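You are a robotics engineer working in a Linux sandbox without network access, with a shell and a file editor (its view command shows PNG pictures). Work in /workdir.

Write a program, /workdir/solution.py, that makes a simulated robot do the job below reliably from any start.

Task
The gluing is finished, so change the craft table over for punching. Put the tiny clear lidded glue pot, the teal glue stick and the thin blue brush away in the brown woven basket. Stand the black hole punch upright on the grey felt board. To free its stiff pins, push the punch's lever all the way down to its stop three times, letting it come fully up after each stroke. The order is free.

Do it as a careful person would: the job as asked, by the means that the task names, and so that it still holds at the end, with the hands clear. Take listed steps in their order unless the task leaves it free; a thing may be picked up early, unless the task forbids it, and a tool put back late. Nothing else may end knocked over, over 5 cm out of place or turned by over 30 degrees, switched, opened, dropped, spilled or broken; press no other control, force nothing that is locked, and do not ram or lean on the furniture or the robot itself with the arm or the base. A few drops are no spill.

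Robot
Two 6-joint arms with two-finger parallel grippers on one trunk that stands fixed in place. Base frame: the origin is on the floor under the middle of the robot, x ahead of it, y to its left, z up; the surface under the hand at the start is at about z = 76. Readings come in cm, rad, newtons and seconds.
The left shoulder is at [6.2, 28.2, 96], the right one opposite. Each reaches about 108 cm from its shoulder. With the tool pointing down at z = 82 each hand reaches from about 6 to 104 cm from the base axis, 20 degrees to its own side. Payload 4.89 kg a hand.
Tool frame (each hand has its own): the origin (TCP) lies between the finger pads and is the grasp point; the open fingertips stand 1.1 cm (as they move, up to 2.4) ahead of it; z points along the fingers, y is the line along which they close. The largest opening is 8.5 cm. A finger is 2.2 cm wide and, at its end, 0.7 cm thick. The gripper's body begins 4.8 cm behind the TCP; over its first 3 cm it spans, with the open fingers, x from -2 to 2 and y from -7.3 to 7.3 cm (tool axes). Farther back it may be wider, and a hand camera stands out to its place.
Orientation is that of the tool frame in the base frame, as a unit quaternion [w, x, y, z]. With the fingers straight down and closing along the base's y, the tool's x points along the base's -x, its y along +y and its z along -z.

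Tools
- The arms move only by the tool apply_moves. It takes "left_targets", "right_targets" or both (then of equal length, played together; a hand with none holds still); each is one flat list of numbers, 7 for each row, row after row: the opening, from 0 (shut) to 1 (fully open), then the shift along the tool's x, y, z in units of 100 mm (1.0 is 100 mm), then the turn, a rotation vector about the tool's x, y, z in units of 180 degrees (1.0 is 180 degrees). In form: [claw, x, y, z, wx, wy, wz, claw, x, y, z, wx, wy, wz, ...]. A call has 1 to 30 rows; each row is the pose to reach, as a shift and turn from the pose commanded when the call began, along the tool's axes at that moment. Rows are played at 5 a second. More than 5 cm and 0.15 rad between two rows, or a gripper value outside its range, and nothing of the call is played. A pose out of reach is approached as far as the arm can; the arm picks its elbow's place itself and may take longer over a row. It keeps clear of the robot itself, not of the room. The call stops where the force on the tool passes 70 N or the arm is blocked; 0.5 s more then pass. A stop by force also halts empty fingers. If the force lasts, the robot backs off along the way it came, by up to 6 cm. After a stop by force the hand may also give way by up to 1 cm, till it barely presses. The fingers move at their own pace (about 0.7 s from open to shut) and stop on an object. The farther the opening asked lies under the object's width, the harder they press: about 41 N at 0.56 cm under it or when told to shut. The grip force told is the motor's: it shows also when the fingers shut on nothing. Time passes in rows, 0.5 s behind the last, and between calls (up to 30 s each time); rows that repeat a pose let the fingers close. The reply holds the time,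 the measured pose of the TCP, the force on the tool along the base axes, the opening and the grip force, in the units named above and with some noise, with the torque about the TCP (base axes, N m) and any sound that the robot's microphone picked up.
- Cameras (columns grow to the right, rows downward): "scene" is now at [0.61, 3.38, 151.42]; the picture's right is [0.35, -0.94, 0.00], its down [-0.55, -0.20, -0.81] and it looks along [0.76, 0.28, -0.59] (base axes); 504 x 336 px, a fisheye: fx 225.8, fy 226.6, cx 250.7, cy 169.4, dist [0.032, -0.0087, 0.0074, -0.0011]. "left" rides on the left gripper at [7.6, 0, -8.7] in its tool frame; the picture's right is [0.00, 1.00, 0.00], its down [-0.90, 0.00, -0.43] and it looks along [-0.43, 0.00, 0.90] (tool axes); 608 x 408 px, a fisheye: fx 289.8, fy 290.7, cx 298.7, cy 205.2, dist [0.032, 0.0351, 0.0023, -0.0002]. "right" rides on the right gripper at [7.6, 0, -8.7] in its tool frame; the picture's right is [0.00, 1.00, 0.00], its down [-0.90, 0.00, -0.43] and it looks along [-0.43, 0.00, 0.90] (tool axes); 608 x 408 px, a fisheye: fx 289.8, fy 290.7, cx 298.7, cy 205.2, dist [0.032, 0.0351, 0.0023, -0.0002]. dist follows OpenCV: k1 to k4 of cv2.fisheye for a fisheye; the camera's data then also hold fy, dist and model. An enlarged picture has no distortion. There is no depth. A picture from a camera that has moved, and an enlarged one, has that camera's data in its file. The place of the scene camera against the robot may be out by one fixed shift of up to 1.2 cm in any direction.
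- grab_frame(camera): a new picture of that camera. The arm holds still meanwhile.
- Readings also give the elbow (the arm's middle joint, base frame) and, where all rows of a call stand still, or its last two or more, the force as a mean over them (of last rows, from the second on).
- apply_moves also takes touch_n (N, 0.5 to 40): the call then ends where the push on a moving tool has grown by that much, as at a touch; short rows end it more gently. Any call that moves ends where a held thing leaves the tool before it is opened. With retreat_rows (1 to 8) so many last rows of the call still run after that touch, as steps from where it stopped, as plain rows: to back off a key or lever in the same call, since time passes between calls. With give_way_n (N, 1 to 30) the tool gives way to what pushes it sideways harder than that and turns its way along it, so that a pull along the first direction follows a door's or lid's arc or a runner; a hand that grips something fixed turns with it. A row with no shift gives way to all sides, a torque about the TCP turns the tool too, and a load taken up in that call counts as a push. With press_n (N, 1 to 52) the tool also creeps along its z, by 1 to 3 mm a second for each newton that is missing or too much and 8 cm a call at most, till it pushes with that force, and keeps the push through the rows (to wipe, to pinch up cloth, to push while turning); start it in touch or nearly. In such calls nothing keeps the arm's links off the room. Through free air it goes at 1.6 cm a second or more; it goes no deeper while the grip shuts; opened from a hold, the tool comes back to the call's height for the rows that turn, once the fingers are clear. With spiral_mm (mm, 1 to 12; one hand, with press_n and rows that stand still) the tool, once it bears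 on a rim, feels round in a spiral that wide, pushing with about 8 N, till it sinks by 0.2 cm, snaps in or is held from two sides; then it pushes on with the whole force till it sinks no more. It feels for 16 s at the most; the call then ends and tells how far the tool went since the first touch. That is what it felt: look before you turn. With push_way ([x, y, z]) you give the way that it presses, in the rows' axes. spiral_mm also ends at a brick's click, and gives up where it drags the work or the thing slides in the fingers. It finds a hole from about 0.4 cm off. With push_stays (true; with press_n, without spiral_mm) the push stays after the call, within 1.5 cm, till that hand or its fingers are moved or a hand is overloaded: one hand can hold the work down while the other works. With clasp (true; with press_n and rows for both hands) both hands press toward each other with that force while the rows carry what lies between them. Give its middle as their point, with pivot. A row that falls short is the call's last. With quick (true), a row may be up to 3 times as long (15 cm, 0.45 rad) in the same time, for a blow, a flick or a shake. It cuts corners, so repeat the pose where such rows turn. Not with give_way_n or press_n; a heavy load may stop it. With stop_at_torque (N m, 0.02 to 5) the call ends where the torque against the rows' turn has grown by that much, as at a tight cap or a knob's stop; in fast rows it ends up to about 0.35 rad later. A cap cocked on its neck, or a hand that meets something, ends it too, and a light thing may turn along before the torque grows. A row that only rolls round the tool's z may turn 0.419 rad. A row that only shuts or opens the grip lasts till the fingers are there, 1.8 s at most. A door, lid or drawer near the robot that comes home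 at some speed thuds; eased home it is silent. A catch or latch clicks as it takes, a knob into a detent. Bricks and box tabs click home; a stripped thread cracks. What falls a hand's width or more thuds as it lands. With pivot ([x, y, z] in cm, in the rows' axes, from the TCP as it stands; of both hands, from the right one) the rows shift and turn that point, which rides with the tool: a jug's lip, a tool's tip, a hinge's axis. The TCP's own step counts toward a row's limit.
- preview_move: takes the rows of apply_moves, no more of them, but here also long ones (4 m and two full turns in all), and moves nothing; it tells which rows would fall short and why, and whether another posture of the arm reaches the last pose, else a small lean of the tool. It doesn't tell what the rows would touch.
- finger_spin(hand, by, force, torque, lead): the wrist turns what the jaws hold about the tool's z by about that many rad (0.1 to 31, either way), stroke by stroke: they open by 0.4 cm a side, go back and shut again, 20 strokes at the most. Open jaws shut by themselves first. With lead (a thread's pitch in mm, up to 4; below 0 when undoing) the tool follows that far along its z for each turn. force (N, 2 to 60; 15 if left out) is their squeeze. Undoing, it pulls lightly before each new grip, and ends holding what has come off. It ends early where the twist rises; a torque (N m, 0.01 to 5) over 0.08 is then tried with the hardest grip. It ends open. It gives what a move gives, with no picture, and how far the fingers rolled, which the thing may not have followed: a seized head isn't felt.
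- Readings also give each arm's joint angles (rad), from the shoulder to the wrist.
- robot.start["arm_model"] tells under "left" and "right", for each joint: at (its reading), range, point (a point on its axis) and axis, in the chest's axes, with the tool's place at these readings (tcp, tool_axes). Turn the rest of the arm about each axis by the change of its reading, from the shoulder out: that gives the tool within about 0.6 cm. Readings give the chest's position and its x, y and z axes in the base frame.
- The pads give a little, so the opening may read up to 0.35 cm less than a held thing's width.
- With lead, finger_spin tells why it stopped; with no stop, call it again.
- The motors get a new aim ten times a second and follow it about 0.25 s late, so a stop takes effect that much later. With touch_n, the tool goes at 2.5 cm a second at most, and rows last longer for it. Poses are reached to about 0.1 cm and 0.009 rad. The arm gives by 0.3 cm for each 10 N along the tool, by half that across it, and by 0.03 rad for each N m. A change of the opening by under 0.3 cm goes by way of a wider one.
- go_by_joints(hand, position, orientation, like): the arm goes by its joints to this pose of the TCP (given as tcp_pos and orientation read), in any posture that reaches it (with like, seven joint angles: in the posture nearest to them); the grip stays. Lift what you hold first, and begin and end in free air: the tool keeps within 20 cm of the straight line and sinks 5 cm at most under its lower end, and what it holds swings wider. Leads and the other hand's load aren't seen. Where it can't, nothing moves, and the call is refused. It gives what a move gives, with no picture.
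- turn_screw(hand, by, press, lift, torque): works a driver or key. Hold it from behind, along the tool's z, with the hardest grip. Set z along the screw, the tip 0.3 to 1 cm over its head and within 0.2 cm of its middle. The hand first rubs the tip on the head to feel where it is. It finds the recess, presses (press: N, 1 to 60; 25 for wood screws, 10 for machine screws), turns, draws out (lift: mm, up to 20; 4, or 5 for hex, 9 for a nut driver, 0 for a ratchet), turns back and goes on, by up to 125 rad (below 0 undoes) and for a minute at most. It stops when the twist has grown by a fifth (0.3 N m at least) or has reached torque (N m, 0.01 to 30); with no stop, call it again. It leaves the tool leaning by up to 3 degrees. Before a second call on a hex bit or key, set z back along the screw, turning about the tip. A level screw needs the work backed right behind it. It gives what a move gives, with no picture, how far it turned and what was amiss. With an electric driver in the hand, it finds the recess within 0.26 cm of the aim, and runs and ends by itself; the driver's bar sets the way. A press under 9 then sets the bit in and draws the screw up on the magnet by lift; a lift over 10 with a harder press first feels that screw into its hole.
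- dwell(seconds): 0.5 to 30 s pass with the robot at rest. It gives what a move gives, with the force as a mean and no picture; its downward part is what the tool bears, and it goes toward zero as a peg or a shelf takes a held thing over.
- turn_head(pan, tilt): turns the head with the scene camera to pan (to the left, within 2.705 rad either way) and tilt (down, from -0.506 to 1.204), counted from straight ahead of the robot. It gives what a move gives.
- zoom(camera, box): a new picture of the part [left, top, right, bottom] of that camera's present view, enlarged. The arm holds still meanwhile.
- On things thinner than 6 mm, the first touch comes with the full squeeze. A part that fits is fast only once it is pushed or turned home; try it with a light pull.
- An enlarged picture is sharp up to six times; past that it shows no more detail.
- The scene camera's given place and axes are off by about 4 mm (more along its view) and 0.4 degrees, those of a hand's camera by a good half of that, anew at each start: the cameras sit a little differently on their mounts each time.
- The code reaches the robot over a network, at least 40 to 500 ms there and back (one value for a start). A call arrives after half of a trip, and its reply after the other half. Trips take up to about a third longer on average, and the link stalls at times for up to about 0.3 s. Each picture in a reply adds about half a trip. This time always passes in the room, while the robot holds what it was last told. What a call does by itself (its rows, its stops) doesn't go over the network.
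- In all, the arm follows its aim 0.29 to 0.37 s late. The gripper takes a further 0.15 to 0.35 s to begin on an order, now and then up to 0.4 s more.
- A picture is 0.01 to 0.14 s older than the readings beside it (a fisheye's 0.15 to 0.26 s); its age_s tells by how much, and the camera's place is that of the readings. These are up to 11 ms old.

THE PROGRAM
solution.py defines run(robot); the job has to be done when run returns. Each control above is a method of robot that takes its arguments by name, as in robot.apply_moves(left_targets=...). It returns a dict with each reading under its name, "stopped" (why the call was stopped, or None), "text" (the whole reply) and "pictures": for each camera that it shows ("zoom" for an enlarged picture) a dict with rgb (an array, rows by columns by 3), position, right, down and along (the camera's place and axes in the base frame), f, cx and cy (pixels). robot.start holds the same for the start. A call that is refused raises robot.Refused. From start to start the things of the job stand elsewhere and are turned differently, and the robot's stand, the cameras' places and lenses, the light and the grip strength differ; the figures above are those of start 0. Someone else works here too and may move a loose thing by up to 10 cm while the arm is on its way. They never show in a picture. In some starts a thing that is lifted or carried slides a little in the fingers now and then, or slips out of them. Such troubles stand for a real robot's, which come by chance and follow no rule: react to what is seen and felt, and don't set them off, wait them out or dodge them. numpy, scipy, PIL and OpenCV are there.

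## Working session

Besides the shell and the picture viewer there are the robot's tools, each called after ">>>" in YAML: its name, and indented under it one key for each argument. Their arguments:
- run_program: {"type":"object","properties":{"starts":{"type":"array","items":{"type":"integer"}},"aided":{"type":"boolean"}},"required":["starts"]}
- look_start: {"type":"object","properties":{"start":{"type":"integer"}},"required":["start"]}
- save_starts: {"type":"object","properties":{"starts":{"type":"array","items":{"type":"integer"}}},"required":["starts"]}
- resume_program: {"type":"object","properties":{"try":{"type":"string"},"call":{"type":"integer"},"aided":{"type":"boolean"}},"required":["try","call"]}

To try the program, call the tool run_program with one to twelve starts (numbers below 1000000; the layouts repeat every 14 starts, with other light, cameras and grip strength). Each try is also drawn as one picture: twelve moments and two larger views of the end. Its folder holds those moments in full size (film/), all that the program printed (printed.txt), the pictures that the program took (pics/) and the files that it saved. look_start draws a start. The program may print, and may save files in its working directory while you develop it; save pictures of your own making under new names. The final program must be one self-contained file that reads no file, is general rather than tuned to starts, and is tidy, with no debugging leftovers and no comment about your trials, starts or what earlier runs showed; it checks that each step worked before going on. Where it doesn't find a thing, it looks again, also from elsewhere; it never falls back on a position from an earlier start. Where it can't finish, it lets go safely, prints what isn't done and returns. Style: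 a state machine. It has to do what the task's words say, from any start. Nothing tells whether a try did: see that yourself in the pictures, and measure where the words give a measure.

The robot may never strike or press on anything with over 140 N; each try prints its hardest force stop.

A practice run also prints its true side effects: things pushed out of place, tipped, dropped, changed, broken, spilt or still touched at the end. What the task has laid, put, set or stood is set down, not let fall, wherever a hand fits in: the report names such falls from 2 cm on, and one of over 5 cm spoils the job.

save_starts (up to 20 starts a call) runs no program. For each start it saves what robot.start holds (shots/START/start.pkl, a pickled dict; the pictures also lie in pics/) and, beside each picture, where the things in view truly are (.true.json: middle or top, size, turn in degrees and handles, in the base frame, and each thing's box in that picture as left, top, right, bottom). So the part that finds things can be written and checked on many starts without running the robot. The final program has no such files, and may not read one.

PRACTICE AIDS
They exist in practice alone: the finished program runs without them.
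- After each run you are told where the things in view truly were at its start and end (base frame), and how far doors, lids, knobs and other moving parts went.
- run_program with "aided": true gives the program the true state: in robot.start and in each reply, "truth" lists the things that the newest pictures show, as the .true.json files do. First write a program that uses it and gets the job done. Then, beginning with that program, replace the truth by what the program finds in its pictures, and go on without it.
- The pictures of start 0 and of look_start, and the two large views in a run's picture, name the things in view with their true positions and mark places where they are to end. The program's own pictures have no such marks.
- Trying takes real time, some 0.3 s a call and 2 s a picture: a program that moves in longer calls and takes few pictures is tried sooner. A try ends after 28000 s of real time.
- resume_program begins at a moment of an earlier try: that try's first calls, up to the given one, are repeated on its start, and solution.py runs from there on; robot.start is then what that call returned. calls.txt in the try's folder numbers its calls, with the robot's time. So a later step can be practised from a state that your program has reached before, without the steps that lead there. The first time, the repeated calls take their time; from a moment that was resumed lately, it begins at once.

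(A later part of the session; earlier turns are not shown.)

View /workdir/dev/t.png

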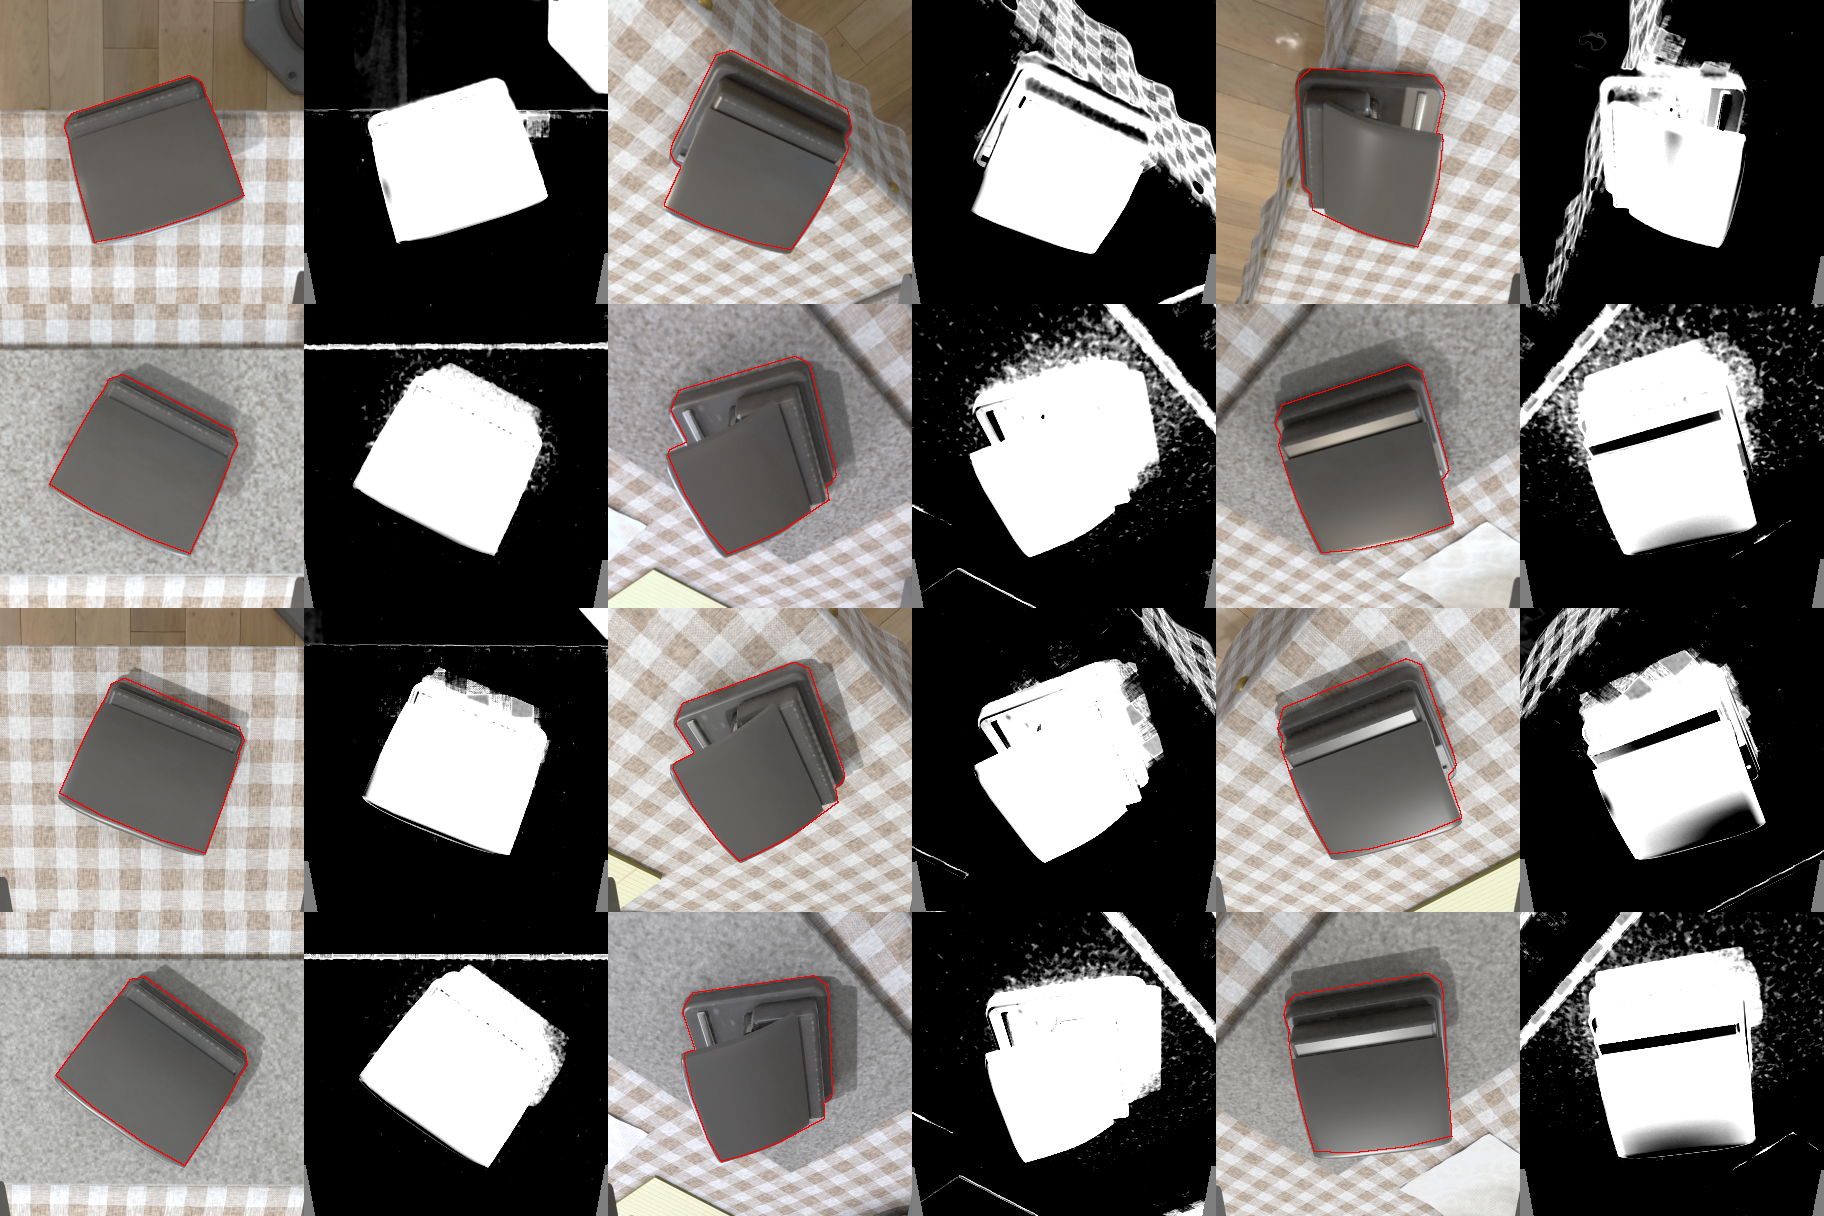

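```bash
cd /workdir; ls; ls src dev runs; wc -l src/*; cat src/a_head.py src/b_kin.py
```

```text
__pycache__
dev
pics
runs
shots
solution.py
src
start0
dev:
a1.py
build_aided.sh
core0.py
data.py
ex1.py
ex2.py
ex3.py
ex4.py
ex5.py
ex6.py
ex7.py
eyes_truth.py
geo.py
lib.py
m0.png
m1.png
m2.png
m3.png
m4.png
mont.py
p1.py
p2.py
p3.py
p4.py
p5.py
p6.py
plantest.py
selfcol.py
selfcol2.py
selfcol3.py
summ.py
t.png
t2.png
tile.py

runs:
002_start0
003_start0
004_start0
004_start1
005_start0
006_start0
007_start0
008_start0
009_start1
009_start10
009_start11
009_start12
009_start2
009_start3
009_start4
009_start5
009_start6
009_start7
009_start8
009_start9
010_start14
010_start15
010_start16

src:
a_head.py
b_kin.py
c_arm.py
d_view.py
e_detect.py
f_job.py
   90 src/a_head.py
  148 src/b_kin.py
  185 src/c_arm.py
  120 src/d_view.py
  122 src/e_detect.py
  423 src/f_job.py
 1088 total
"""Change the craft table over from gluing to punching.

The left hand sets the glue pot, the glue stick and the brush down in the basket.  The right
hand pinches the punch by its lever, stands it on the felt board and strokes the lever.
Lengths are in cm, angles in rad, forces in N; places are in the base frame.
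"""
import math
from dataclasses import dataclass, field

import cv2
import numpy as np
from scipy import ndimage, optimize
from scipy.spatial.transform import Rotation

UP = np.array([0.0, 0.0, 1.0])
TABLE = 76.0
CRUISE = TABLE + 17.5            # whatever travels above this height clears all things

BASKET_RIM_HEIGHT, BASKET_RIM_INNER = 14.0, 8.85
BASKET_TOP, BASKET_HANDLE_REACH, BASKET_FLOOR, BASKET_LASHINGS = 14.6, 13.0, 0.7, 44
BASKET_WALL = np.array([(0.0, 0.7), (4.4, 0.7), (7.0, 3.1), (7.8, 4.3), (8.85, 8.0), (8.85, 14.3),
                        (10.4, 14.3)])   # (radius, height) along the inside
BOARD_SIZE, BOARD_HEIGHT = np.array([30.0, 19.0]), 1.2
POT_RADIUS, POT_HEIGHT = 1.1, 2.1
STICK_RADIUS, STICK_LENGTH, STICK_CAP = 1.23, 9.7, 4.3
BRUSH_RADIUS, BRUSH_LENGTH, BRUSH_HANDLE = 0.25, 18.6, 15.5
LEVER_SLOPE, LEVER_TRAVEL = math.radians(14), 2.15
LEVER_PINCH = (3.9, 6.9)         # (ahead of the punch's middle, above its foot)
LEVER_PUSH = (3.2, 7.35)


class Trouble(Exception):
    """A step did not work; the state machine recovers and tries again."""


class OutOfCalls(Exception):
    """The job has taken so long that it is given up."""


def heading(angle):
    return np.array([math.cos(angle), math.sin(angle), 0.0])


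def bearing(vector):
    return math.atan2(vector[1], vector[0])


def wrapped(angle):
    return (angle + np.pi) % (2 * np.pi) - np.pi


def level_distance(a, b):
    return math.hypot(a[0] - b[0], a[1] - b[1])


def at_height(point, z):
    return np.array([point[0], point[1], z], float)


POT, STICK, BRUSH = "glue pot", "glue stick", "brush"
BASKET, BOARD, PUNCH, LEVER = "basket", "felt board", "hole punch", "lever strokes"
SHAPES = {POT: (POT_RADIUS, POT_HEIGHT), STICK: (STICK_RADIUS, STICK_LENGTH), BRUSH: (BRUSH_RADIUS, BRUSH_LENGTH)}

HOVER, RELEASE_GAP = 6.0, 1.0
PINCH_OPENING, PINCH_RUN, CARRY_GAP = 3.6, 7.0, 1.6
MOST_TROUBLES, MOST_CALLS = 4, 400


@dataclass
class RodPlacing:
    """How a thing that was picked up lying is leant in the basket."""
    grip_from_top: float
    incline: float
    foot_from_middle: float


ROD_PLACING = {STICK: RodPlacing(2.8, math.radians(35), -0.3), BRUSH: RodPlacing(5.0, math.radians(46), 4.0)}


@dataclass
class Sighting:
    """Where a thing is.  axis runs along it: to the cap, the bristles, the lever's free end."""
    centre: np.ndarray
    axis: np.ndarray = field(default_factory=lambda: UP)
    clutter: np.ndarray = field(default_factory=lambda: np.zeros((0, 3)))   # points on small things beside it

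    @property
    def upright(self):
        return self.axis[2] > 0.7


# ---------------------------------------------------------------------------- arm geometry
# A pose is [x, y, z, yaw, pitch, roll].  With all angles 0 the fingers point down and the
# camera is on the robot's side; positive pitch swings the fingers toward the camera's side.

FULL_OPENING = 8.5
PAN_AXIS = np.array([6.0, 42.0, 96.0])
UPPER_ARM, FOREARM, WRIST_OFFSET, WRIST_LINK, TOOL_LENGTH = 42.5, 39.2, 13.4, 10.0, 24.2
JOINT_LOW = np.array([-2.9, -1.6, 0.22, -1.08, -2.62, -2.9])
JOINT_HIGH = np.array([2.9, 1.9, 2.8, 4.7, 2.62, 2.9])
SIDE_SIGN = {"left": 1, "right": -1}


def pose(point, yaw=0.0, pitch=0.0, roll=0.0):
    return np.array([*point, yaw, pitch, roll], float)


def shifted(tool, shift):
    return tool + np.array([*shift, 0.0, 0.0, 0.0])


def tool_axes(tools):
    """Rotation matrices (columns: the tool's x, y, z) of one pose or many."""
    angles = np.reshape(tools, (-1, 6))[:, 3:] + [0.0, np.pi, 0.0]
    return Rotation.from_euler("ZYX", angles).as_matrix().reshape(np.shape(tools)[:-1] + (3, 3))


def pose_from_axes(point, matrix):
    yaw, pitch, roll = Rotation.from_matrix(matrix * [-1, 1, -1]).as_euler("ZYX")
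    return pose(point, yaw, pitch, -roll)


def fingertip(opening):
    """How far the fingertips stand ahead of the TCP."""
    return math.sqrt(5.7 ** 2 - (opening / 2 - 0.6) ** 2) - 3.27


def between(start, end, step, turn):
    """Evenly spaced poses after start, up to and including end."""
    change = end - start
    count = max(1, math.ceil(np.linalg.norm(change[:3]) / step), math.ceil(np.abs(change[3:]).sum() / turn))
    return start + change * (np.arange(1, count + 1) / count)[:, None]


def arm_solution(side, tools, posture):
    """Joint angles, and points along the wrist and forearm, for each pose."""
    sign, tools = SIDE_SIGN[side], np.reshape(tools, (-1, 6))
    matrices = tool_axes(tools)
    x, z = matrices[..., 0], matrices[..., 2]
    shoulder = PAN_AXIS * [1, sign, 1]
    wrist = tools[:, :3] - TOOL_LENGTH * z - shoulder
    span = np.maximum(np.hypot(wrist[:, 0], wrist[:, 1]), WRIST_OFFSET)
    pan = np.arctan2(wrist[:, 1], wrist[:, 0]) + np.arcsin(sign * WRIST_OFFSET / span)
    out = np.stack([np.cos(pan), np.sin(pan), 0 * pan], 1)
    across = np.cross(UP, out)
    link = np.cross(z, across)
    link *= posture / np.maximum(np.linalg.norm(link, axis=1, keepdims=True), 1e-9)
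    knuckle = wrist - WRIST_LINK * link
    reach, rise = np.vecdot(knuckle, out), knuckle[:, 2]
    cosine = (reach ** 2 + rise ** 2 - UPPER_ARM ** 2 - FOREARM ** 2) / (2 * UPPER_ARM * FOREARM)
    bend = np.arccos(np.clip(cosine, -1, 1))
    lean = np.arctan2(reach, rise) - np.arctan2(FOREARM * np.sin(bend), UPPER_ARM + FOREARM * np.cos(bend))
    nod = wrapped(lean + bend - np.arctan2(np.vecdot(link, out), link[:, 2]) - 0.23) + 0.23 + np.pi / 2
    swing = np.arctan2(np.vecdot(z, np.cross(across, link)), -sign * np.vecdot(z, across))
    spin = sign * np.arctan2(np.vecdot(np.cross(link, x), z), -np.vecdot(link, x))
    elbow = UPPER_ARM * (out * np.sin(lean)[:, None] + UP * np.cos(lean)[:, None])
    forearm_end = knuckle + sign * WRIST_OFFSET * across
    points = np.stack([knuckle, forearm_end, 0.75 * forearm_end + 0.25 * elbow, (forearm_end + elbow) / 2, elbow], 1)
    return np.stack([-sign * pan, lean, bend, nod, swing, spin], 1), points + shoulder


def within_limits(joints):
    return np.all((joints > JOINT_LOW) & (joints < JOINT_HIGH) & ((np.abs(joints) > 0.2) | (np.arange(6) != 4)), -1)


def hand_spheres(opening):
    """Spheres (x, y, z, radius) that cover the hand; the first eight are the fingers."""
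    half, tip = opening / 2, fingertip(opening)
    knuckle = 5.0 + 0.11 * opening
    fingers = [(x, s * (half + 0.4), tip - back, 0.55) for s in (1, -1) for x in (0.55, -0.55) for back in (0.55, 1.8)]
    linkage = [(0, s * y, z, r) for s in (1, -1) for y, z, r in (
        (half + 1.2, tip - 4.0, 1.5), ((half + 1.2 + knuckle) / 2, -4.0, 1.5), (knuckle, -6.3, 1.3), (2.0, -7.5, 2.3))]
    housing = [(0, 0, z, 3.9) for z in (-12, -15, -18, -21)] + [(0, 0, -TOOL_LENGTH, 5.6)]
    fittings = [(8.1, 0, -10.0, 1.8), (5.3, 0, -11.4, 1.0), (-4.2, 0, -9.5, 1.6), (-4.2, 0, -11.0, 1.6)]
    return np.array(fingers + linkage + housing + fittings, float)


def placed(spheres, tools):
    """Centres of spheres that ride with the tool, for each pose."""
    tools = np.reshape(tools, (-1, 6))
    return tools[:, None, :3] + np.einsum("nij,kj->nki", tool_axes(tools), spheres[:, :3])


@dataclass
class Post:
    """An upright cylinder on the table that the arm keeps away from."""
    centre: np.ndarray
    radius: float
    top: float

    def distance(self, points):
        outward = np.linalg.norm(points[..., :2] - self.centre[:2], axis=-1) - self.radius
        upward = points[..., 2] - self.top
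        inside = np.minimum(np.maximum(outward, upward), 0)
        return np.hypot(np.maximum(outward, 0), np.maximum(upward, 0)) + inside


@dataclass
class Bowl:
    """The basket's wall, for a hand that reaches inside."""
    centre: np.ndarray

    def distance(self, points):
        radius = np.linalg.norm(points[..., :2] - self.centre[:2], axis=-1)
        section = np.stack([radius, points[..., 2] - TABLE], -1)[..., None, :]
        start, stretch = BASKET_WALL[1:-1], np.diff(BASKET_WALL[1:], axis=0)
        share = np.clip(np.vecdot(section - start, stretch) / np.vecdot(stretch, stretch), 0, 1)
        gap = np.linalg.norm(section - start - share[..., None] * stretch, axis=-1).min(-1)
        beneath = section[..., 0, 1] < np.interp(radius, *BASKET_WALL.T)
        return np.where(beneath & (radius > BASKET_WALL[1, 0]), -gap, gap)


def body_gap(side, tools, elbows):
    """For each pose, how far the wrist stays off the robot's trunk, shoulders and upper arm."""
    wrists = tools[:, :3] - TOOL_LENGTH * tool_axes(tools)[..., 2]
    own, other = PAN_AXIS * [1, SIDE_SIGN[side], 1], PAN_AXIS * [1, -SIDE_SIGN[side], 1]
    gaps = [np.linalg.norm(wrists[:, :2] - centre[:2], axis=1) - reach
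            for centre, reach in ((own, 20.0), (other, 30.0), (np.zeros(2), 19.0))]
    upper_arm = elbows - own
    share = np.clip(np.vecdot(wrists - own, upper_arm) / UPPER_ARM ** 2, 0, 1)
    gaps.append(np.linalg.norm(wrists - own - share[:, None] * upper_arm, axis=1) - 19.5)
    return np.min(gaps + [wrists[:, 0] - 8.0], 0)


def clearance(side, tools, opening, obstacles, posture=1, load=None):
    """For each pose, the least gap between the arm and the obstacles; -inf if out of reach."""
    tools = np.reshape(tools, (-1, 6))
    joints, links = arm_solution(side, tools, posture)
    spheres = hand_spheres(opening) if load is None else np.vstack([hand_spheres(opening), load])
    points = np.concatenate([placed(spheres, tools), links], 1)
    radii = np.concatenate([spheres[:, 3], np.full(links.shape[1], 5.6)])
    solid = np.ones(len(radii), bool)
    solid[:8] = solid[len(hand_spheres(opening)):len(spheres)] = False
    gaps = np.minimum((points[:, solid, 2] - radii[solid] - TABLE).min(1), body_gap(side, tools, links[:, -1]))
    for obstacle in obstacles:
        gaps = np.minimum(gaps, (obstacle.distance(points) - radii).min(1))
    return np.where(within_limits(joints), gaps, -np.inf)
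```

```bash
cd /workdir; cat src/c_arm.py src/d_view.py
```

```text
# ---------------------------------------------------------------------------- moving

class Link:
    """The connection to the robot; keeps the newest readings."""

    def __init__(self, robot):
        self.robot, self.readings = robot, dict(robot.start)
        self.calls_left = MOST_CALLS

    def call(self, control, **arguments):
        self.calls_left -= 1
        if self.calls_left < 0:
            raise OutOfCalls
        try:
            reply = getattr(self.robot, control)(**arguments)
        except self.robot.Refused as refusal:
            raise Trouble(f"{control} was refused: {refusal}") from None
        self.readings.update(reply)
        return reply


class Arm:
    """One arm with its gripper and hand camera."""

    def __init__(self, link, side):
        self.link, self.side = link, side
        self.tool = self.measured_pose()
        self.opening = min(self.read("gripper_width"), FULL_OPENING)
        self.load = None        # spheres round the held thing, in the tool's frame
        picture, matrix = link.readings["pictures"][side], tool_axes(self.tool)
        self.lens = {key: value for key, value in picture.items() if key != "rgb"}
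        self.picture_size = np.array(picture["rgb"].shape[1::-1])
        self.camera_mount = matrix.T @ (picture["position"] - self.tool[:3])
        self.camera_axes = {key: matrix.T @ picture[key] for key in ("right", "down", "along")}

    def read(self, name):
        return np.array(self.link.readings[f"{self.side}_{name}"], float)[()]

    def measured_pose(self):
        matrix = Rotation.from_quat(self.read("orientation"), scalar_first=True).as_matrix()
        return pose_from_axes(self.read("tcp_pos"), matrix)

    @property
    def posture(self):
        """1 with the wrist as it is at rest, -1 with the wrist flipped over."""
        return 1 if self.read("joint angles")[5] > 0 else -1

    def adopt_measured_pose(self):
        measured = self.measured_pose()
        measured[3] = self.tool[3] + wrapped(measured[3] - self.tool[3])
        self.tool = measured

    def play(self, tools, **options):
        """Plays poses as rows.  Returns True if a touch ended them."""
        for first in range(0, len(tools), 20):
            batch, start = np.array(tools[first:first + 20]), self.tool
            matrix = tool_axes(start)
            turns = Rotation.from_matrix(matrix.T @ tool_axes(batch)).as_rotvec()
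            rows = np.column_stack([np.full(len(batch), self.opening / FULL_OPENING),
                                    (batch[:, :3] - start[:3]) @ matrix / 10, turns / np.pi])
            targets = {f"{self.side}_targets": rows.ravel().tolist()}
            if np.abs(batch - start).max() > 1.0 or np.abs(turns).max() > 0.05:
                shortfall = self.link.call("preview_move", **targets).get(f"{self.side} hand would fall short")
                if shortfall:
                    raise Trouble(f"the {self.side} hand would fall short: {shortfall}")
            reply = self.link.call("apply_moves", **targets, **options)
            self.tool, stop = batch[-1], reply["stopped"]
            if stop and "as much as was asked" in stop:
                line = np.vstack([start, batch])
                line = np.vstack([between(a, b, 0.02, 0.002) for a, b in zip(line, line[1:])])
                self.tool = line[np.linalg.norm(line[:, :3] - self.read("tcp_pos"), axis=1).argmin()]
                return True
            if stop or "out of reach" in reply["text"]:
                self.adopt_measured_pose()
                if stop and "left the tool" in stop:
                    self.load = None
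                raise Trouble(stop or f"the {self.side} hand fell short of its aim")
        return False

    def move(self, *waypoints, step=4.0, turn=0.13, guard=None):
        """Moves in straight lines and checks the arrival.  With guard, a touch is trouble."""
        corners = [self.tool, *waypoints]
        tools = np.vstack([between(a, b, step, turn) for a, b in zip(corners, corners[1:])])
        if self.play([*tools, tools[-1]], **({"touch_n": guard} if guard else {})):
            raise Trouble(f"the {self.side} hand touched something on its way")
        if np.linalg.norm(self.read("tcp_pos") - self.tool[:3]) > 1.0:
            self.adopt_measured_pose()
            raise Trouble(f"the {self.side} hand did not arrive")

    def feel(self, shift, force, step=0.2):
        """Creeps along shift till a touch; returns whether there was one."""
        return self.play(between(self.tool, shifted(self.tool, shift), step, 1.0), touch_n=force)

    def set_opening(self, opening):
        """Opens or shuts the fingers and returns their measured gap."""
        self.opening = opening
        self.play([self.tool] * 3)
        return self.read("gripper_width")

    def is_holding(self):
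        return self.load is not None and self.read("gripper_width") > 0.15

    def raised(self, tool, posture):
        """The pose above this one at which hand and load clear all things, kept within reach."""
        spheres = hand_spheres(0) if self.load is None else np.vstack([hand_spheres(0), self.load])
        lowest = (placed(spheres, tool)[0, :, 2] - spheres[:, 3]).min()
        high = shifted(tool, UP * max(0.0, CRUISE - lowest))
        inward = heading(bearing(PAN_AXIS * [1, SIDE_SIGN[self.side], 1] - high[:3]))
        options = np.array([shifted(high, inward * pull) for pull in range(16)])
        return options[np.argmax(within_limits(arm_solution(self.side, options, posture)[0]))]

    def is_smooth(self, corners, posture):
        tools = np.vstack([corners[0]] + [between(a, b, 3.0, 0.1) for a, b in zip(corners, corners[1:])])
        joints = arm_solution(self.side, tools, posture)[0]
        return clearance(self.side, tools[1:], 0, [], posture).min() > 0 and np.abs(np.diff(joints, axis=0)).max() < 0.6

    def travel(self, goal, posture=1):
        """Goes up, across and down to goal; the way down is guarded."""
        departure = self.raised(self.tool, self.posture)
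        for winding in sorted((-1, 0, 1), key=lambda turns: abs(goal[3] + 2 * np.pi * turns - self.tool[3])):
            end = goal + [0, 0, 0, 2 * np.pi * winding, 0, 0]
            arrival = self.raised(end, posture)
            if posture == self.posture and self.is_smooth([departure, arrival], posture):
                self.move(departure, arrival, step=4.0 if self.load is None else 2.5)
                break
        else:
            end, arrival = goal, self.raised(goal, posture)
            self.move(self.raised(shifted(departure, 6 * UP), self.posture))
            self.swing_to(self.raised(shifted(arrival, 6 * UP), posture), posture)
            self.move(arrival)
        if np.linalg.norm(end - arrival) > 0.01:
            self.move(end, step=2.0, guard=6.0)

    def swing_to(self, goal, posture):
        joints = np.insert(arm_solution(self.side, goal, posture)[0][0], 2, 0.0)
        orientation = Rotation.from_matrix(tool_axes(goal)).as_quat(scalar_first=True)
        reply = self.link.call("go_by_joints", hand=self.side, position=goal[:3].tolist(),
                               orientation=orientation.tolist(), like=joints.tolist())
        self.tool = goal
        if reply["stopped"] or np.linalg.norm(self.read("tcp_pos") - goal[:3]) > 1.0:
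            self.adopt_measured_pose()
            raise Trouble(reply["stopped"] or f"the {self.side} arm did not swing round")

    def park(self):
        self.travel(pose((40.0, 48.0 * SIDE_SIGN[self.side], TABLE + 34)))

    def viewpoint(self, target, distance, azimuth, slant, obstacles):
        """A reachable pose whose camera sees target along azimuth, slant away from straight down."""
        options, costs = [], []
        for more_slant in np.arange(0.0, 0.8, 0.1):
            for more_turn in (0.0, 0.4, -0.4, 0.8, -0.8, 1.3, -1.3, 2.0, -2.0):
                yaw, tilt = azimuth + more_turn, slant + more_slant
                tool = pose((0, 0, 0), yaw, 0.34 - tilt)
                eye = target - distance * (math.sin(tilt) * heading(yaw) - math.cos(tilt) * UP)
                options.append(shifted(tool, eye - tool_axes(tool) @ self.camera_mount))
                costs.append(more_slant + 0.3 * abs(more_turn))
        options = np.array(options)
        usable = (clearance(self.side, options, FULL_OPENING, obstacles) > 3) & (options[:, 2] > TABLE + 12)
        if not usable.any():
            raise Trouble(f"the {self.side} camera cannot be brought to look there")
        return options[np.where(usable, costs, np.inf).argmin()]

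    def picture(self, target=None, half_span=None):
        """The hand camera's whole view, or an enlarged one of half_span round target."""
        tool = self.measured_pose()
        if target is None:
            data = self.link.call("grab_frame", camera=self.side)["pictures"][self.side]
        else:
            matrix = tool_axes(tool)
            lens = dict(self.lens, position=tool[:3] + matrix @ self.camera_mount,
                        **{key: matrix @ axis for key, axis in self.camera_axes.items()})
            half = lens["f"] * math.atan2(half_span, np.linalg.norm(target - lens["position"]))
            half = min(half, self.picture_size[1] / 2 - 1)
            centre = np.clip(project(lens, target), half, self.picture_size - half)
            box = [*(centre - half).tolist(), *(centre + half).tolist()]
            data = self.link.call("zoom", camera=self.side, box=box)["pictures"]["zoom"]
        return View(data, tool, self.read("gripper_width"))

    def look(self, target, half_span, distance, azimuth=0.0, slant=0.0, obstacles=()):
        if self.load is None:
            self.opening = FULL_OPENING
        self.travel(self.viewpoint(target, distance, azimuth, slant, obstacles))
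        return self.picture(target, half_span)



# ---------------------------------------------------------------------------- pictures

def project(camera, points):
    """Pixel places of base-frame points."""
    local = (points - camera["position"]) @ np.array([camera["right"], camera["down"], camera["along"]]).T
    if camera.get("model") == "fisheye":
        off_axis = np.maximum(np.hypot(local[..., 0], local[..., 1]), 1e-9)
        angle = np.arctan2(off_axis, local[..., 2])
        scale = angle * np.polyval([*camera["dist"][::-1], 1.0], angle ** 2) / off_axis
    else:
        scale = 1 / np.maximum(local[..., 2], 1e-3)
    focus = np.array([camera["f"], camera.get("fy", camera["f"])])
    return local[..., :2] * scale[..., None] * focus + [camera["cx"], camera["cy"]]


def outline(camera, points):
    """The convex outline of points in the picture."""
    return cv2.convexHull(np.clip(project(camera, points), -4000, 4000).astype(np.float32))[:, 0]


def blurred(image, sigma):
    return cv2.GaussianBlur(image.astype(np.float32), (0, 0), sigma)


def correlated(image, kernel):
    return cv2.filter2D(image.astype(np.float32), -1, kernel.astype(np.float32), borderType=cv2.BORDER_CONSTANT)


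def ramp(value, zero, one):
    return np.clip((value - zero) / (one - zero), 0, 1)


def warmth(colour):
    """0 for grey, above it for brown and yellow, below it for blue."""
    return (colour[..., 0] - colour[..., 2]) / (colour[..., 0] + colour[..., 2] + 0.02)


def box(xs, ys, zs):
    return np.array([(x, y, z) for x in xs for y in ys for z in zs], float)


def hand_outlines(opening, load):
    """Corners of convex shapes that cover what a hand's camera sees of the hand and its load."""
    half, tip = opening / 2, fingertip(opening)
    finger = box((-1.25, 1.25), (half - 0.1, half + 1.5), (tip + 0.1, tip - 4.2))
    linkage = np.vstack([box((-1.9, 1.9), (half, half + 3.0), (tip - 3.8,)), box((-2.0, 2.0), (2.0, 7.3), (-5.0, -7.5))])
    parts = [part * [1, side, 1] for part in (finger, linkage) for side in (1, -1)]
    parts.append(box((-2.3, 2.3), (-4.0, 4.0), (-4.8, -7.5)))
    if load is not None and len(load):
        parts.append((load[:, None, :3] + load[:, None, 3:] * box(*[(-1.1, 1.1)] * 3)).reshape(-1, 3))
    return parts


class View:
    """An enlarged picture, scaled so that white is 1, with a mask of what the robot's hand leaves free."""

    def __init__(self, data, tool=None, opening=FULL_OPENING, load=None):
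        self.camera, self.eye = data, np.array(data["position"], float)
        self.free = np.ones(data["rgb"].shape[:2], np.uint8)
        if tool is not None:
            for part in hand_outlines(opening, load):
                cv2.fillConvexPoly(self.free, outline(data, placed(part, tool)[0]).astype(np.int32), 0)
        colours = blurred(data["rgb"], 1.5)[self.free > 0]
        paleness = colours.min(1)
        low, high = np.percentile(paleness, [88, 99])
        self.colour = data["rgb"].astype(np.float32) / (colours[(paleness >= low) & (paleness <= high)].mean(0) + 1)

    def plan(self, centre, half_span, step):
        return Plan(self, centre, half_span, step)

    def ray(self, pixel):
        camera = self.camera
        way = ((pixel[0] - camera["cx"]) * np.array(camera["right"]) + (pixel[1] - camera["cy"]) * np.array(camera["down"])
               + camera["f"] * np.array(camera["along"]))
        return way / np.linalg.norm(way)

    def lifted(self, point, z):
        """The point at height z that lies on the same line of sight."""
        return self.eye + (point - self.eye) * (z - self.eye[2]) / (point[2] - self.eye[2])

    def sample(self, image, points):
        pixels = project(self.camera, points).astype(np.float32)
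        return cv2.remap(image, pixels[..., 0], pixels[..., 1], cv2.INTER_LINEAR)


class Plan:
    """A view redrawn to scale on the level plane through centre; rows run along x, columns along y."""

    def __init__(self, view, centre, half_span, step):
        self.step = step
        offsets = step * np.arange(-round(half_span / step), round(half_span / step) + 1)
        self.points = centre + np.stack([*np.meshgrid(offsets, offsets, indexing="ij"), np.zeros((len(offsets),) * 2)], -1)
        pixels_per_step = step * view.camera["f"] / np.linalg.norm(centre - view.eye)
        self.colour = view.sample(blurred(view.colour, max(0.3, 0.4 * pixels_per_step)), self.points)
        self.seen = ndimage.binary_erosion(view.sample(view.free.astype(np.float32), self.points) > 0.99, iterations=2)
        self.brightness = self.colour.mean(-1)

    def offsets(self, reach):
        """The x and y offsets, in cm, of a kernel's cells."""
        line = self.step * np.arange(-math.ceil(reach / self.step), math.ceil(reach / self.step) + 1)
        return np.meshgrid(line, line, indexing="ij")

    def mean_over(self, image, kernel, least_seen=0.5, factor=1.0):
        """The mean of image times factor under kernel round each cell; nan where too little of it is seen."""
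        kernel = kernel / kernel.sum()
        share = correlated(self.seen, kernel)
        return np.where(share > least_seen, correlated(image * self.seen, kernel * factor) / np.maximum(share, 0.01), np.nan)

    def detail(self, fine, coarse, soft):
        """Brightness against the surroundings, squashed so that faint and strong lines count alike."""
        level = np.log(self.brightness + 0.03)
        detail = blurred(level, fine / self.step) - blurred(level, coarse / self.step)
        return detail / (np.abs(detail) + soft) * self.seen

    def peak(self, score):
        """The best score and its place."""
        cell = np.unravel_index(np.nan_to_num(score, nan=-np.inf).argmax(), score.shape)
        return np.nan_to_num(score[cell], nan=-np.inf), self.points[cell]
```

```bash
cd /workdir; cat src/e_detect.py; cat dev/data.py; cat dev/eyes_truth.py; cat dev/build_aided.sh
```

```text
# ---------------------------------------------------------------------------- finding things in pictures

def band(radii, middle, width):
    return np.exp(-((radii - middle) / width) ** 2)


def spot_basket(view, near, half_span):
    """The basket's middle, from its rim: paler than the weave, with evenly spaced lashings.  None if unseen."""
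    plan = view.plan(at_height(near, TABLE + BASKET_RIM_HEIGHT), half_span + 11, 0.1)
    x, y = plan.offsets(11.0)
    radii, angles = np.hypot(x, y), np.arctan2(y, x)
    rim, weave = band(radii, 9.65, 0.45), band(radii, 8.4, 0.4)
    detail = plan.detail(0.1, 0.4, 0.15)
    lashings = np.hypot(*(plan.mean_over(detail, rim, 0.35, wave(BASKET_LASHINGS * angles)) for wave in (np.cos, np.sin)))
    red, green = plan.colour[..., 0], plan.colour[..., 1]
    brown = np.clip((red - green) / (red + green + 0.02), 0, 0.2)
    browner_inside = plan.mean_over(brown, weave, 0.35) - plan.mean_over(brown, rim, 0.35)
    score, place = plan.peak(lashings + 2 * browner_inside)
    DEBUG['basket']=(score,plan,lashings + 2 * browner_inside)
    return Sighting(at_height(place, TABLE)) if score > 0.22 else None


def spot_board(view, near, half_span):
    """The felt board: a grey rectangle without checks.  None if it is not in view."""
    plan = view.plan(at_height(near, TABLE + BOARD_HEIGHT), half_span + 18, 0.25)
    colour = blurred(plan.colour, 1.2)
    brightness = colour.mean(-1)
    tinted = np.maximum(ramp(np.abs(warmth(colour)), 0.04, 0.09), ramp(brightness, 0.85, 0.95))
    felt = 1 - 2 * ndimage.grey_closing(tinted, size=13)
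    plan.seen &= brightness > 0.25
    x, y = plan.offsets(20.0)
    best = (0.0, None)
    for angle in np.radians(np.arange(0, 180, 5)):
        lengthwise, crosswise = np.abs(x * np.cos(angle) + y * np.sin(angle)), np.abs(y * np.cos(angle) - x * np.sin(angle))
        beyond = np.maximum(lengthwise - BOARD_SIZE[0] / 2, crosswise - BOARD_SIZE[1] / 2)
        score, place = plan.peak(plan.mean_over(felt, beyond < 0, 0.4) + plan.mean_over(felt, np.abs(beyond + 1) < 1, 0.4)
                                 - plan.mean_over(felt, np.abs(beyond - 1) < 1, 0.3))
        best = max(best, (score, Sighting(place, heading(angle))), key=lambda option: option[0])
    DEBUG['board']=(best[0],plan,felt)
    return best[1] if best[0] > 1.9 else None


def lid_scores(view, centre, half_span):
    """How much each place at centre's height looks like the pot's lid: a pale rim round a darker ring."""
    plan = view.plan(centre, half_span, 0.05)
    detail = plan.detail(0.04, 0.13, 0.02)
    x, y = plan.offsets(1.4)
    radii, sector = np.hypot(x, y), np.floor(np.arctan2(y, x) / (np.pi / 4)) % 8
    scores = []
    for index in range(8):
        rim, ring = band(radii, 1.17, 0.06) * (sector == index), band(radii, 0.96, 0.06) * (sector == index)
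        scores.append(correlated(detail, rim / rim.sum() - ring / ring.sum()))
    return plan, np.sort(scores, 0)[:6].mean(0)


def punch_parts():
    """Corners of the convex parts of the punch: x toward the lever's free end, z above its foot."""
    base = np.vstack([box((-5.25, 5.25), (-4.9, 4.9), (0.0, 1.2)), box((-4.4, 4.4), (-5.75, 5.75), (0.0, 1.2)),
                      box((-4.7, 4.7), (-5.2, 5.2), (1.6,))])
    block = box((-4.3, -0.25), (-5.1, 5.1), (1.6, 3.7))
    profile = [(-3.2, 3.8), (-2.2, 4.65), (-0.8, 5.45), (1.0, 6.15), (2.7, 6.65), (4.3, 7.0)]
    ribs = [np.vstack([box((x,), (-5.3, 5.3), (z - 0.55, z)), box((x + 0.3,), (-2.0, 2.0), (z + 0.3,))]) for x, z in profile]
    return [base, np.vstack([block, *ribs[:3]]), np.vstack(ribs[2:])]


class PunchEvidence:
    """Scores places of the punch by how well its outline covers the black in a view."""

    def __init__(self, view):
        self.view = view
        colour = cv2.resize(view.colour, None, fx=0.5, fy=0.5, interpolation=cv2.INTER_AREA)
        black = np.minimum(ramp(colour.mean(-1), 0.48, 0.3), ramp(warmth(blurred(colour, 1.0)), 0.24, 0.12))
        self.black = (2 * black - 1) * view.free[::2, ::2]

    def covered(self, foot, angle):
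        turn = Rotation.from_euler("z", angle).as_matrix()
        mask = np.zeros(self.black.shape, np.uint8)
        for part in PUNCH_PARTS:
            cv2.fillConvexPoly(mask, (outline(self.view.camera, foot + part @ turn.T) * 8).astype(np.int32), 1, shift=4)
        return mask

    def score(self, foot, angle):
        """Near 1 for a perfect match; black just outside the outline counts against it."""
        mask = self.covered(foot, angle)
        reach = max(3, round(1.2 * self.view.camera["f"] / np.linalg.norm(foot - self.view.eye)))
        border = cv2.dilate(mask, np.ones((reach, reach), np.uint8)) - mask
        return (cv2.mean(self.black, mask)[0] * 3 - cv2.mean(self.black, border)[0]) / 4


PUNCH_PARTS = punch_parts()


def fit_punch(views, near, angles):
    """The best-matching place and turn of the upright punch, and the score of each view."""
    evidence = [PunchEvidence(view) for view in views]

    def scores(guess):
        return np.array([each.score(at_height(guess, near[2]), guess[2] / 6) for each in evidence])

    def refined(guess, size, tries):
        simplex = guess + np.vstack([np.zeros(3), size * np.eye(3)])
        return optimize.minimize(lambda trial: -scores(trial).mean(), guess, method="Nelder-Mead",
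                                 options={"initial_simplex": simplex, "maxfev": tries, "xatol": 0.03, "fatol": 1e-3})

    fits = sorted((refined(np.array([near[0], near[1], 6 * angle]), 1.5, 50) for angle in angles), key=lambda fit: fit.fun)
    best = min((refined(fit.x, 0.5, 70) for fit in fits[:3]), key=lambda fit: fit.fun).x
    DEBUG['fits']=[(round(math.degrees(f.x[2]/6)),round(-f.fun,2)) for f in fits]
    return Sighting(at_height(best, near[2]), heading(best[2] / 6)), scores(best)


def spot_black_lump(view, near, half_span):
    """Where a black thing of the punch's size lies mostly on pale ground; None if nowhere."""
    plan = view.plan(at_height(near, TABLE + 4.5), half_span, 0.25)
    black = np.minimum(ramp(plan.brightness, 0.48, 0.3), ramp(warmth(plan.colour), 0.24, 0.12))
    radii = np.hypot(*plan.offsets(12.0))
    around = plan.mean_over(ramp(plan.brightness, 0.3, 0.5), np.abs(radii - 9.5) < 1.5, 0.4)
    score = plan.mean_over(black, radii < 5.0) * np.minimum(around + 0.4, 1)
    score, place = plan.peak(blurred(np.nan_to_num(score), 3.0))
    DEBUG['lump']=score
    return at_height(place, TABLE) if score > 0.5 else None
import json,glob,os,cv2,numpy as np
from scipy.spatial.transform import Rotation
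def pics(run):
    """(tag, picture dict, log entry, file) of each picture of a run."""
    log=json.load(open(f'{run}/log.json')); fs=[f for f in sorted(glob.glob(f'{run}/pics/*.png')) if not os.path.basename(f).startswith('000')]
    assert len(fs)==len(log),(run,len(fs),len(log))
    for f,l in zip(fs,log): yield l['tag'],f,l
def load(f):
    d=json.load(open(f[:-4]+'.json')); d={k:(np.array(v) if isinstance(v,list) else v) for k,v in d.items()}
    d['rgb']=cv2.imread(f)[:,:,::-1].copy(); return d
def sheet(ims,cols,W,out='/workdir/dev/t.png',labels=None):
    o=[]
    for i,im in enumerate(ims):
        if im.ndim==2: im=np.dstack([im]*3)
        if im.dtype!=np.uint8: im=np.clip(im*255,0,255).astype(np.uint8)
        im=cv2.resize(im[:,:,::-1],(W,int(W*im.shape[0]/im.shape[1])),interpolation=cv2.INTER_AREA if W<im.shape[1] else cv2.INTER_LINEAR).copy()
        if labels: cv2.putText(im,str(labels[i]),(3,14),0,0.5,(0,255,255),1)
        o.append(im)
    H=max(i.shape[0] for i in o); o=[np.pad(i,((0,H-i.shape[0]),(0,0),(0,0))) for i in o]
    while len(o)%cols: o.append(o[0]*0)
    cv2.imwrite(out,np.vstack([np.hstack(o[i:i+cols]) for i in range(0,len(o),cols)]))
def src(*names):
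    import __main__ as m
    for n in names: exec(open(f'/workdir/src/{n}.py').read(),m.__dict__)
def view(f,l):
    import __main__ as m
    d=load(f)
    if l['side']=='scene': return m.View(d)
    tool=m.pose_from_axes(np.array(l['tcp']),Rotation.from_quat(l['quat'],scalar_first=True).as_matrix())
    return m.View(d,tool,min(8.5,l['width']))
RUNS=[f'/workdir/runs/009_start{s}' for s in range(1,13)]
def T(l,n): return np.array(l['truth'][n]['centre'])
np.set_printoptions(precision=2,suppress=True,linewidth=170)

import json
NAMES={POT:'glue pot',STICK:'glue stick',BRUSH:'glue brush',BASKET:'woven basket',BOARD:'felt ironing board',PUNCH:'hole punch'}
LOG=[]; TRUTH={}
_call=Link.call
def call(self,control,**a):
    r=_call(self,control,**a)
    if r.get('stopped') and 'as much as was asked' not in r['stopped']: print('   [stop]',r['clock'],r['stopped'])
    for k in r:
        if 'sound' in k: print('   [sound]',r['clock'],r[k])
    for t in r.get('truth') or []:
        if 'top' in t: continue
        o=TRUTH.get(t['name'])
        if o and t['name'] in NAMES.values() and np.linalg.norm(np.array(o['centre'])-t['centre'])>0.5: print('   [truth]',self.readings['clock'],t['name'],o['centre'],'->',t['centre'],t['yaw'],t['tilt'])
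        TRUTH[t['name']]=t
    if control in('zoom','grab_frame'):
        s=a['camera']
        LOG.append(dict(tag=TAG[0],side=s,tcp=self.readings.get(s+'_tcp_pos'),quat=self.readings.get(s+'_orientation'),width=self.readings.get(s+'_gripper_width'),truth={k:v for k,v in TRUTH.items() if k in NAMES.values() or 'lever' in k or 'plate' in k}))
        json.dump(LOG,open('log.json','w'))
    return r
Link.call=call
TAG=['']
class Eyes:
    def __init__(s,left,right):
        s.left,s.right=left,right; s.known={}; s.stowed={}
        for t in left.link.readings['truth']:
            if 'top' not in t: TRUTH[t['name']]=t
    def true(s,name):
        if NAMES[name] not in TRUTH: return Sighting(np.array([52,-4,77.2]))
        t=TRUTH[NAMES[name]]; c=np.array(t['centre']); ax=UP
        if name==BASKET: c[2]=TABLE
        if name==BOARD: c[2]=77.2
        if name==PUNCH: c[2]-=1.9; ax=heading(math.radians(t['yaw']-90))
        if name==BRUSH: ax=heading(math.radians(t['yaw']))
        if name==STICK and t['tilt']>45: ax=heading(math.radians(t['yaw'])); print('LYING',t)
        s.known[name]=Sighting(c,ax); return s.known[name]
    def find(s,name):
        TAG[0]='find '+name
        if name==BASKET:
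            if BASKET not in s.known:
                s.right.park()
                s.left.look(np.array([55,24,TABLE]),26,52); s.left.picture(); s.left.look(np.array([84,18,TABLE]),24,48); s.left.picture()
        elif name==POT:
            c=s.true(POT).centre; s.left.look(c+[-2,2,0],9,27)
        elif name in(STICK,BRUSH):
            c=s.true(name).centre; s.left.look(c,14,36)
        elif name==BOARD:
            s.right.look(np.array([52,-6,TABLE]),26,52)
            if BOARD not in s.known: s.right.link.call('turn_head',pan=-0.1,tilt=0.95); s.right.link.call('zoom',camera='scene',box=[170,90,330,250])
        else:
            if PUNCH not in s.known: s.right.look(np.array([52,-42,TABLE]),26,52)
            c=s.true(name).centre+3*UP; s.right.look(c,11,32); s.right.look(c,11,32,0.8,0.7); s.right.look(c,11,32,-0.8,0.7)
        return s.true(name)
    def confirm(s,arm,name):
        TAG[0]='confirm '+name
        c=s.known[name].centre
        if name==BASKET: arm.picture(); arm.picture(arm.tool[:3]-5*UP,14)
        elif name==BOARD: arm.picture(); arm.link.call('turn_head',pan=-0.1,tilt=0.95); arm.link.call('zoom',camera='scene',box=[170,90,330,250])
        else: arm.picture(c+(3*UP if name==PUNCH else 0),{POT:5,STICK:7,BRUSH:12,PUNCH:11}[name])
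        return s.true(name)
    def contents(s): return np.vstack([np.zeros((0,4)),*s.stowed.values()])
    def note_stowed(s,name,sph): s.stowed[name]=sph
    def look_into_basket(s):
        TAG[0]='into basket'; b=s.known[BASKET].centre
        s.left.look(b+8*UP,15,32); b=s.true(BASKET).centre
        for n in s.stowed: print('    in basket',n,np.round(np.array(TRUTH[NAMES[n]]['centre'])-b,1),TRUTH[NAMES[n]]['tilt'],TRUTH[NAMES[n]]['foot_top_z'],'planned',np.round(s.stowed[n][:,:3].mean(0)-b,1))
        return [n for n in (POT,STICK,BRUSH) if level_distance(TRUTH[NAMES[n]]['centre'],b)<8]
    def punch_is_on_board(s): return level_distance(s.known[PUNCH].centre,s.known[BOARD].centre)<3
cat src/a_head.py src/b_kin.py src/c_arm.py src/d_view.py dev/eyes_truth.py src/f_job.py > solution.py; python3 -m py_compile solution.py && rm -rf __pycache__
```

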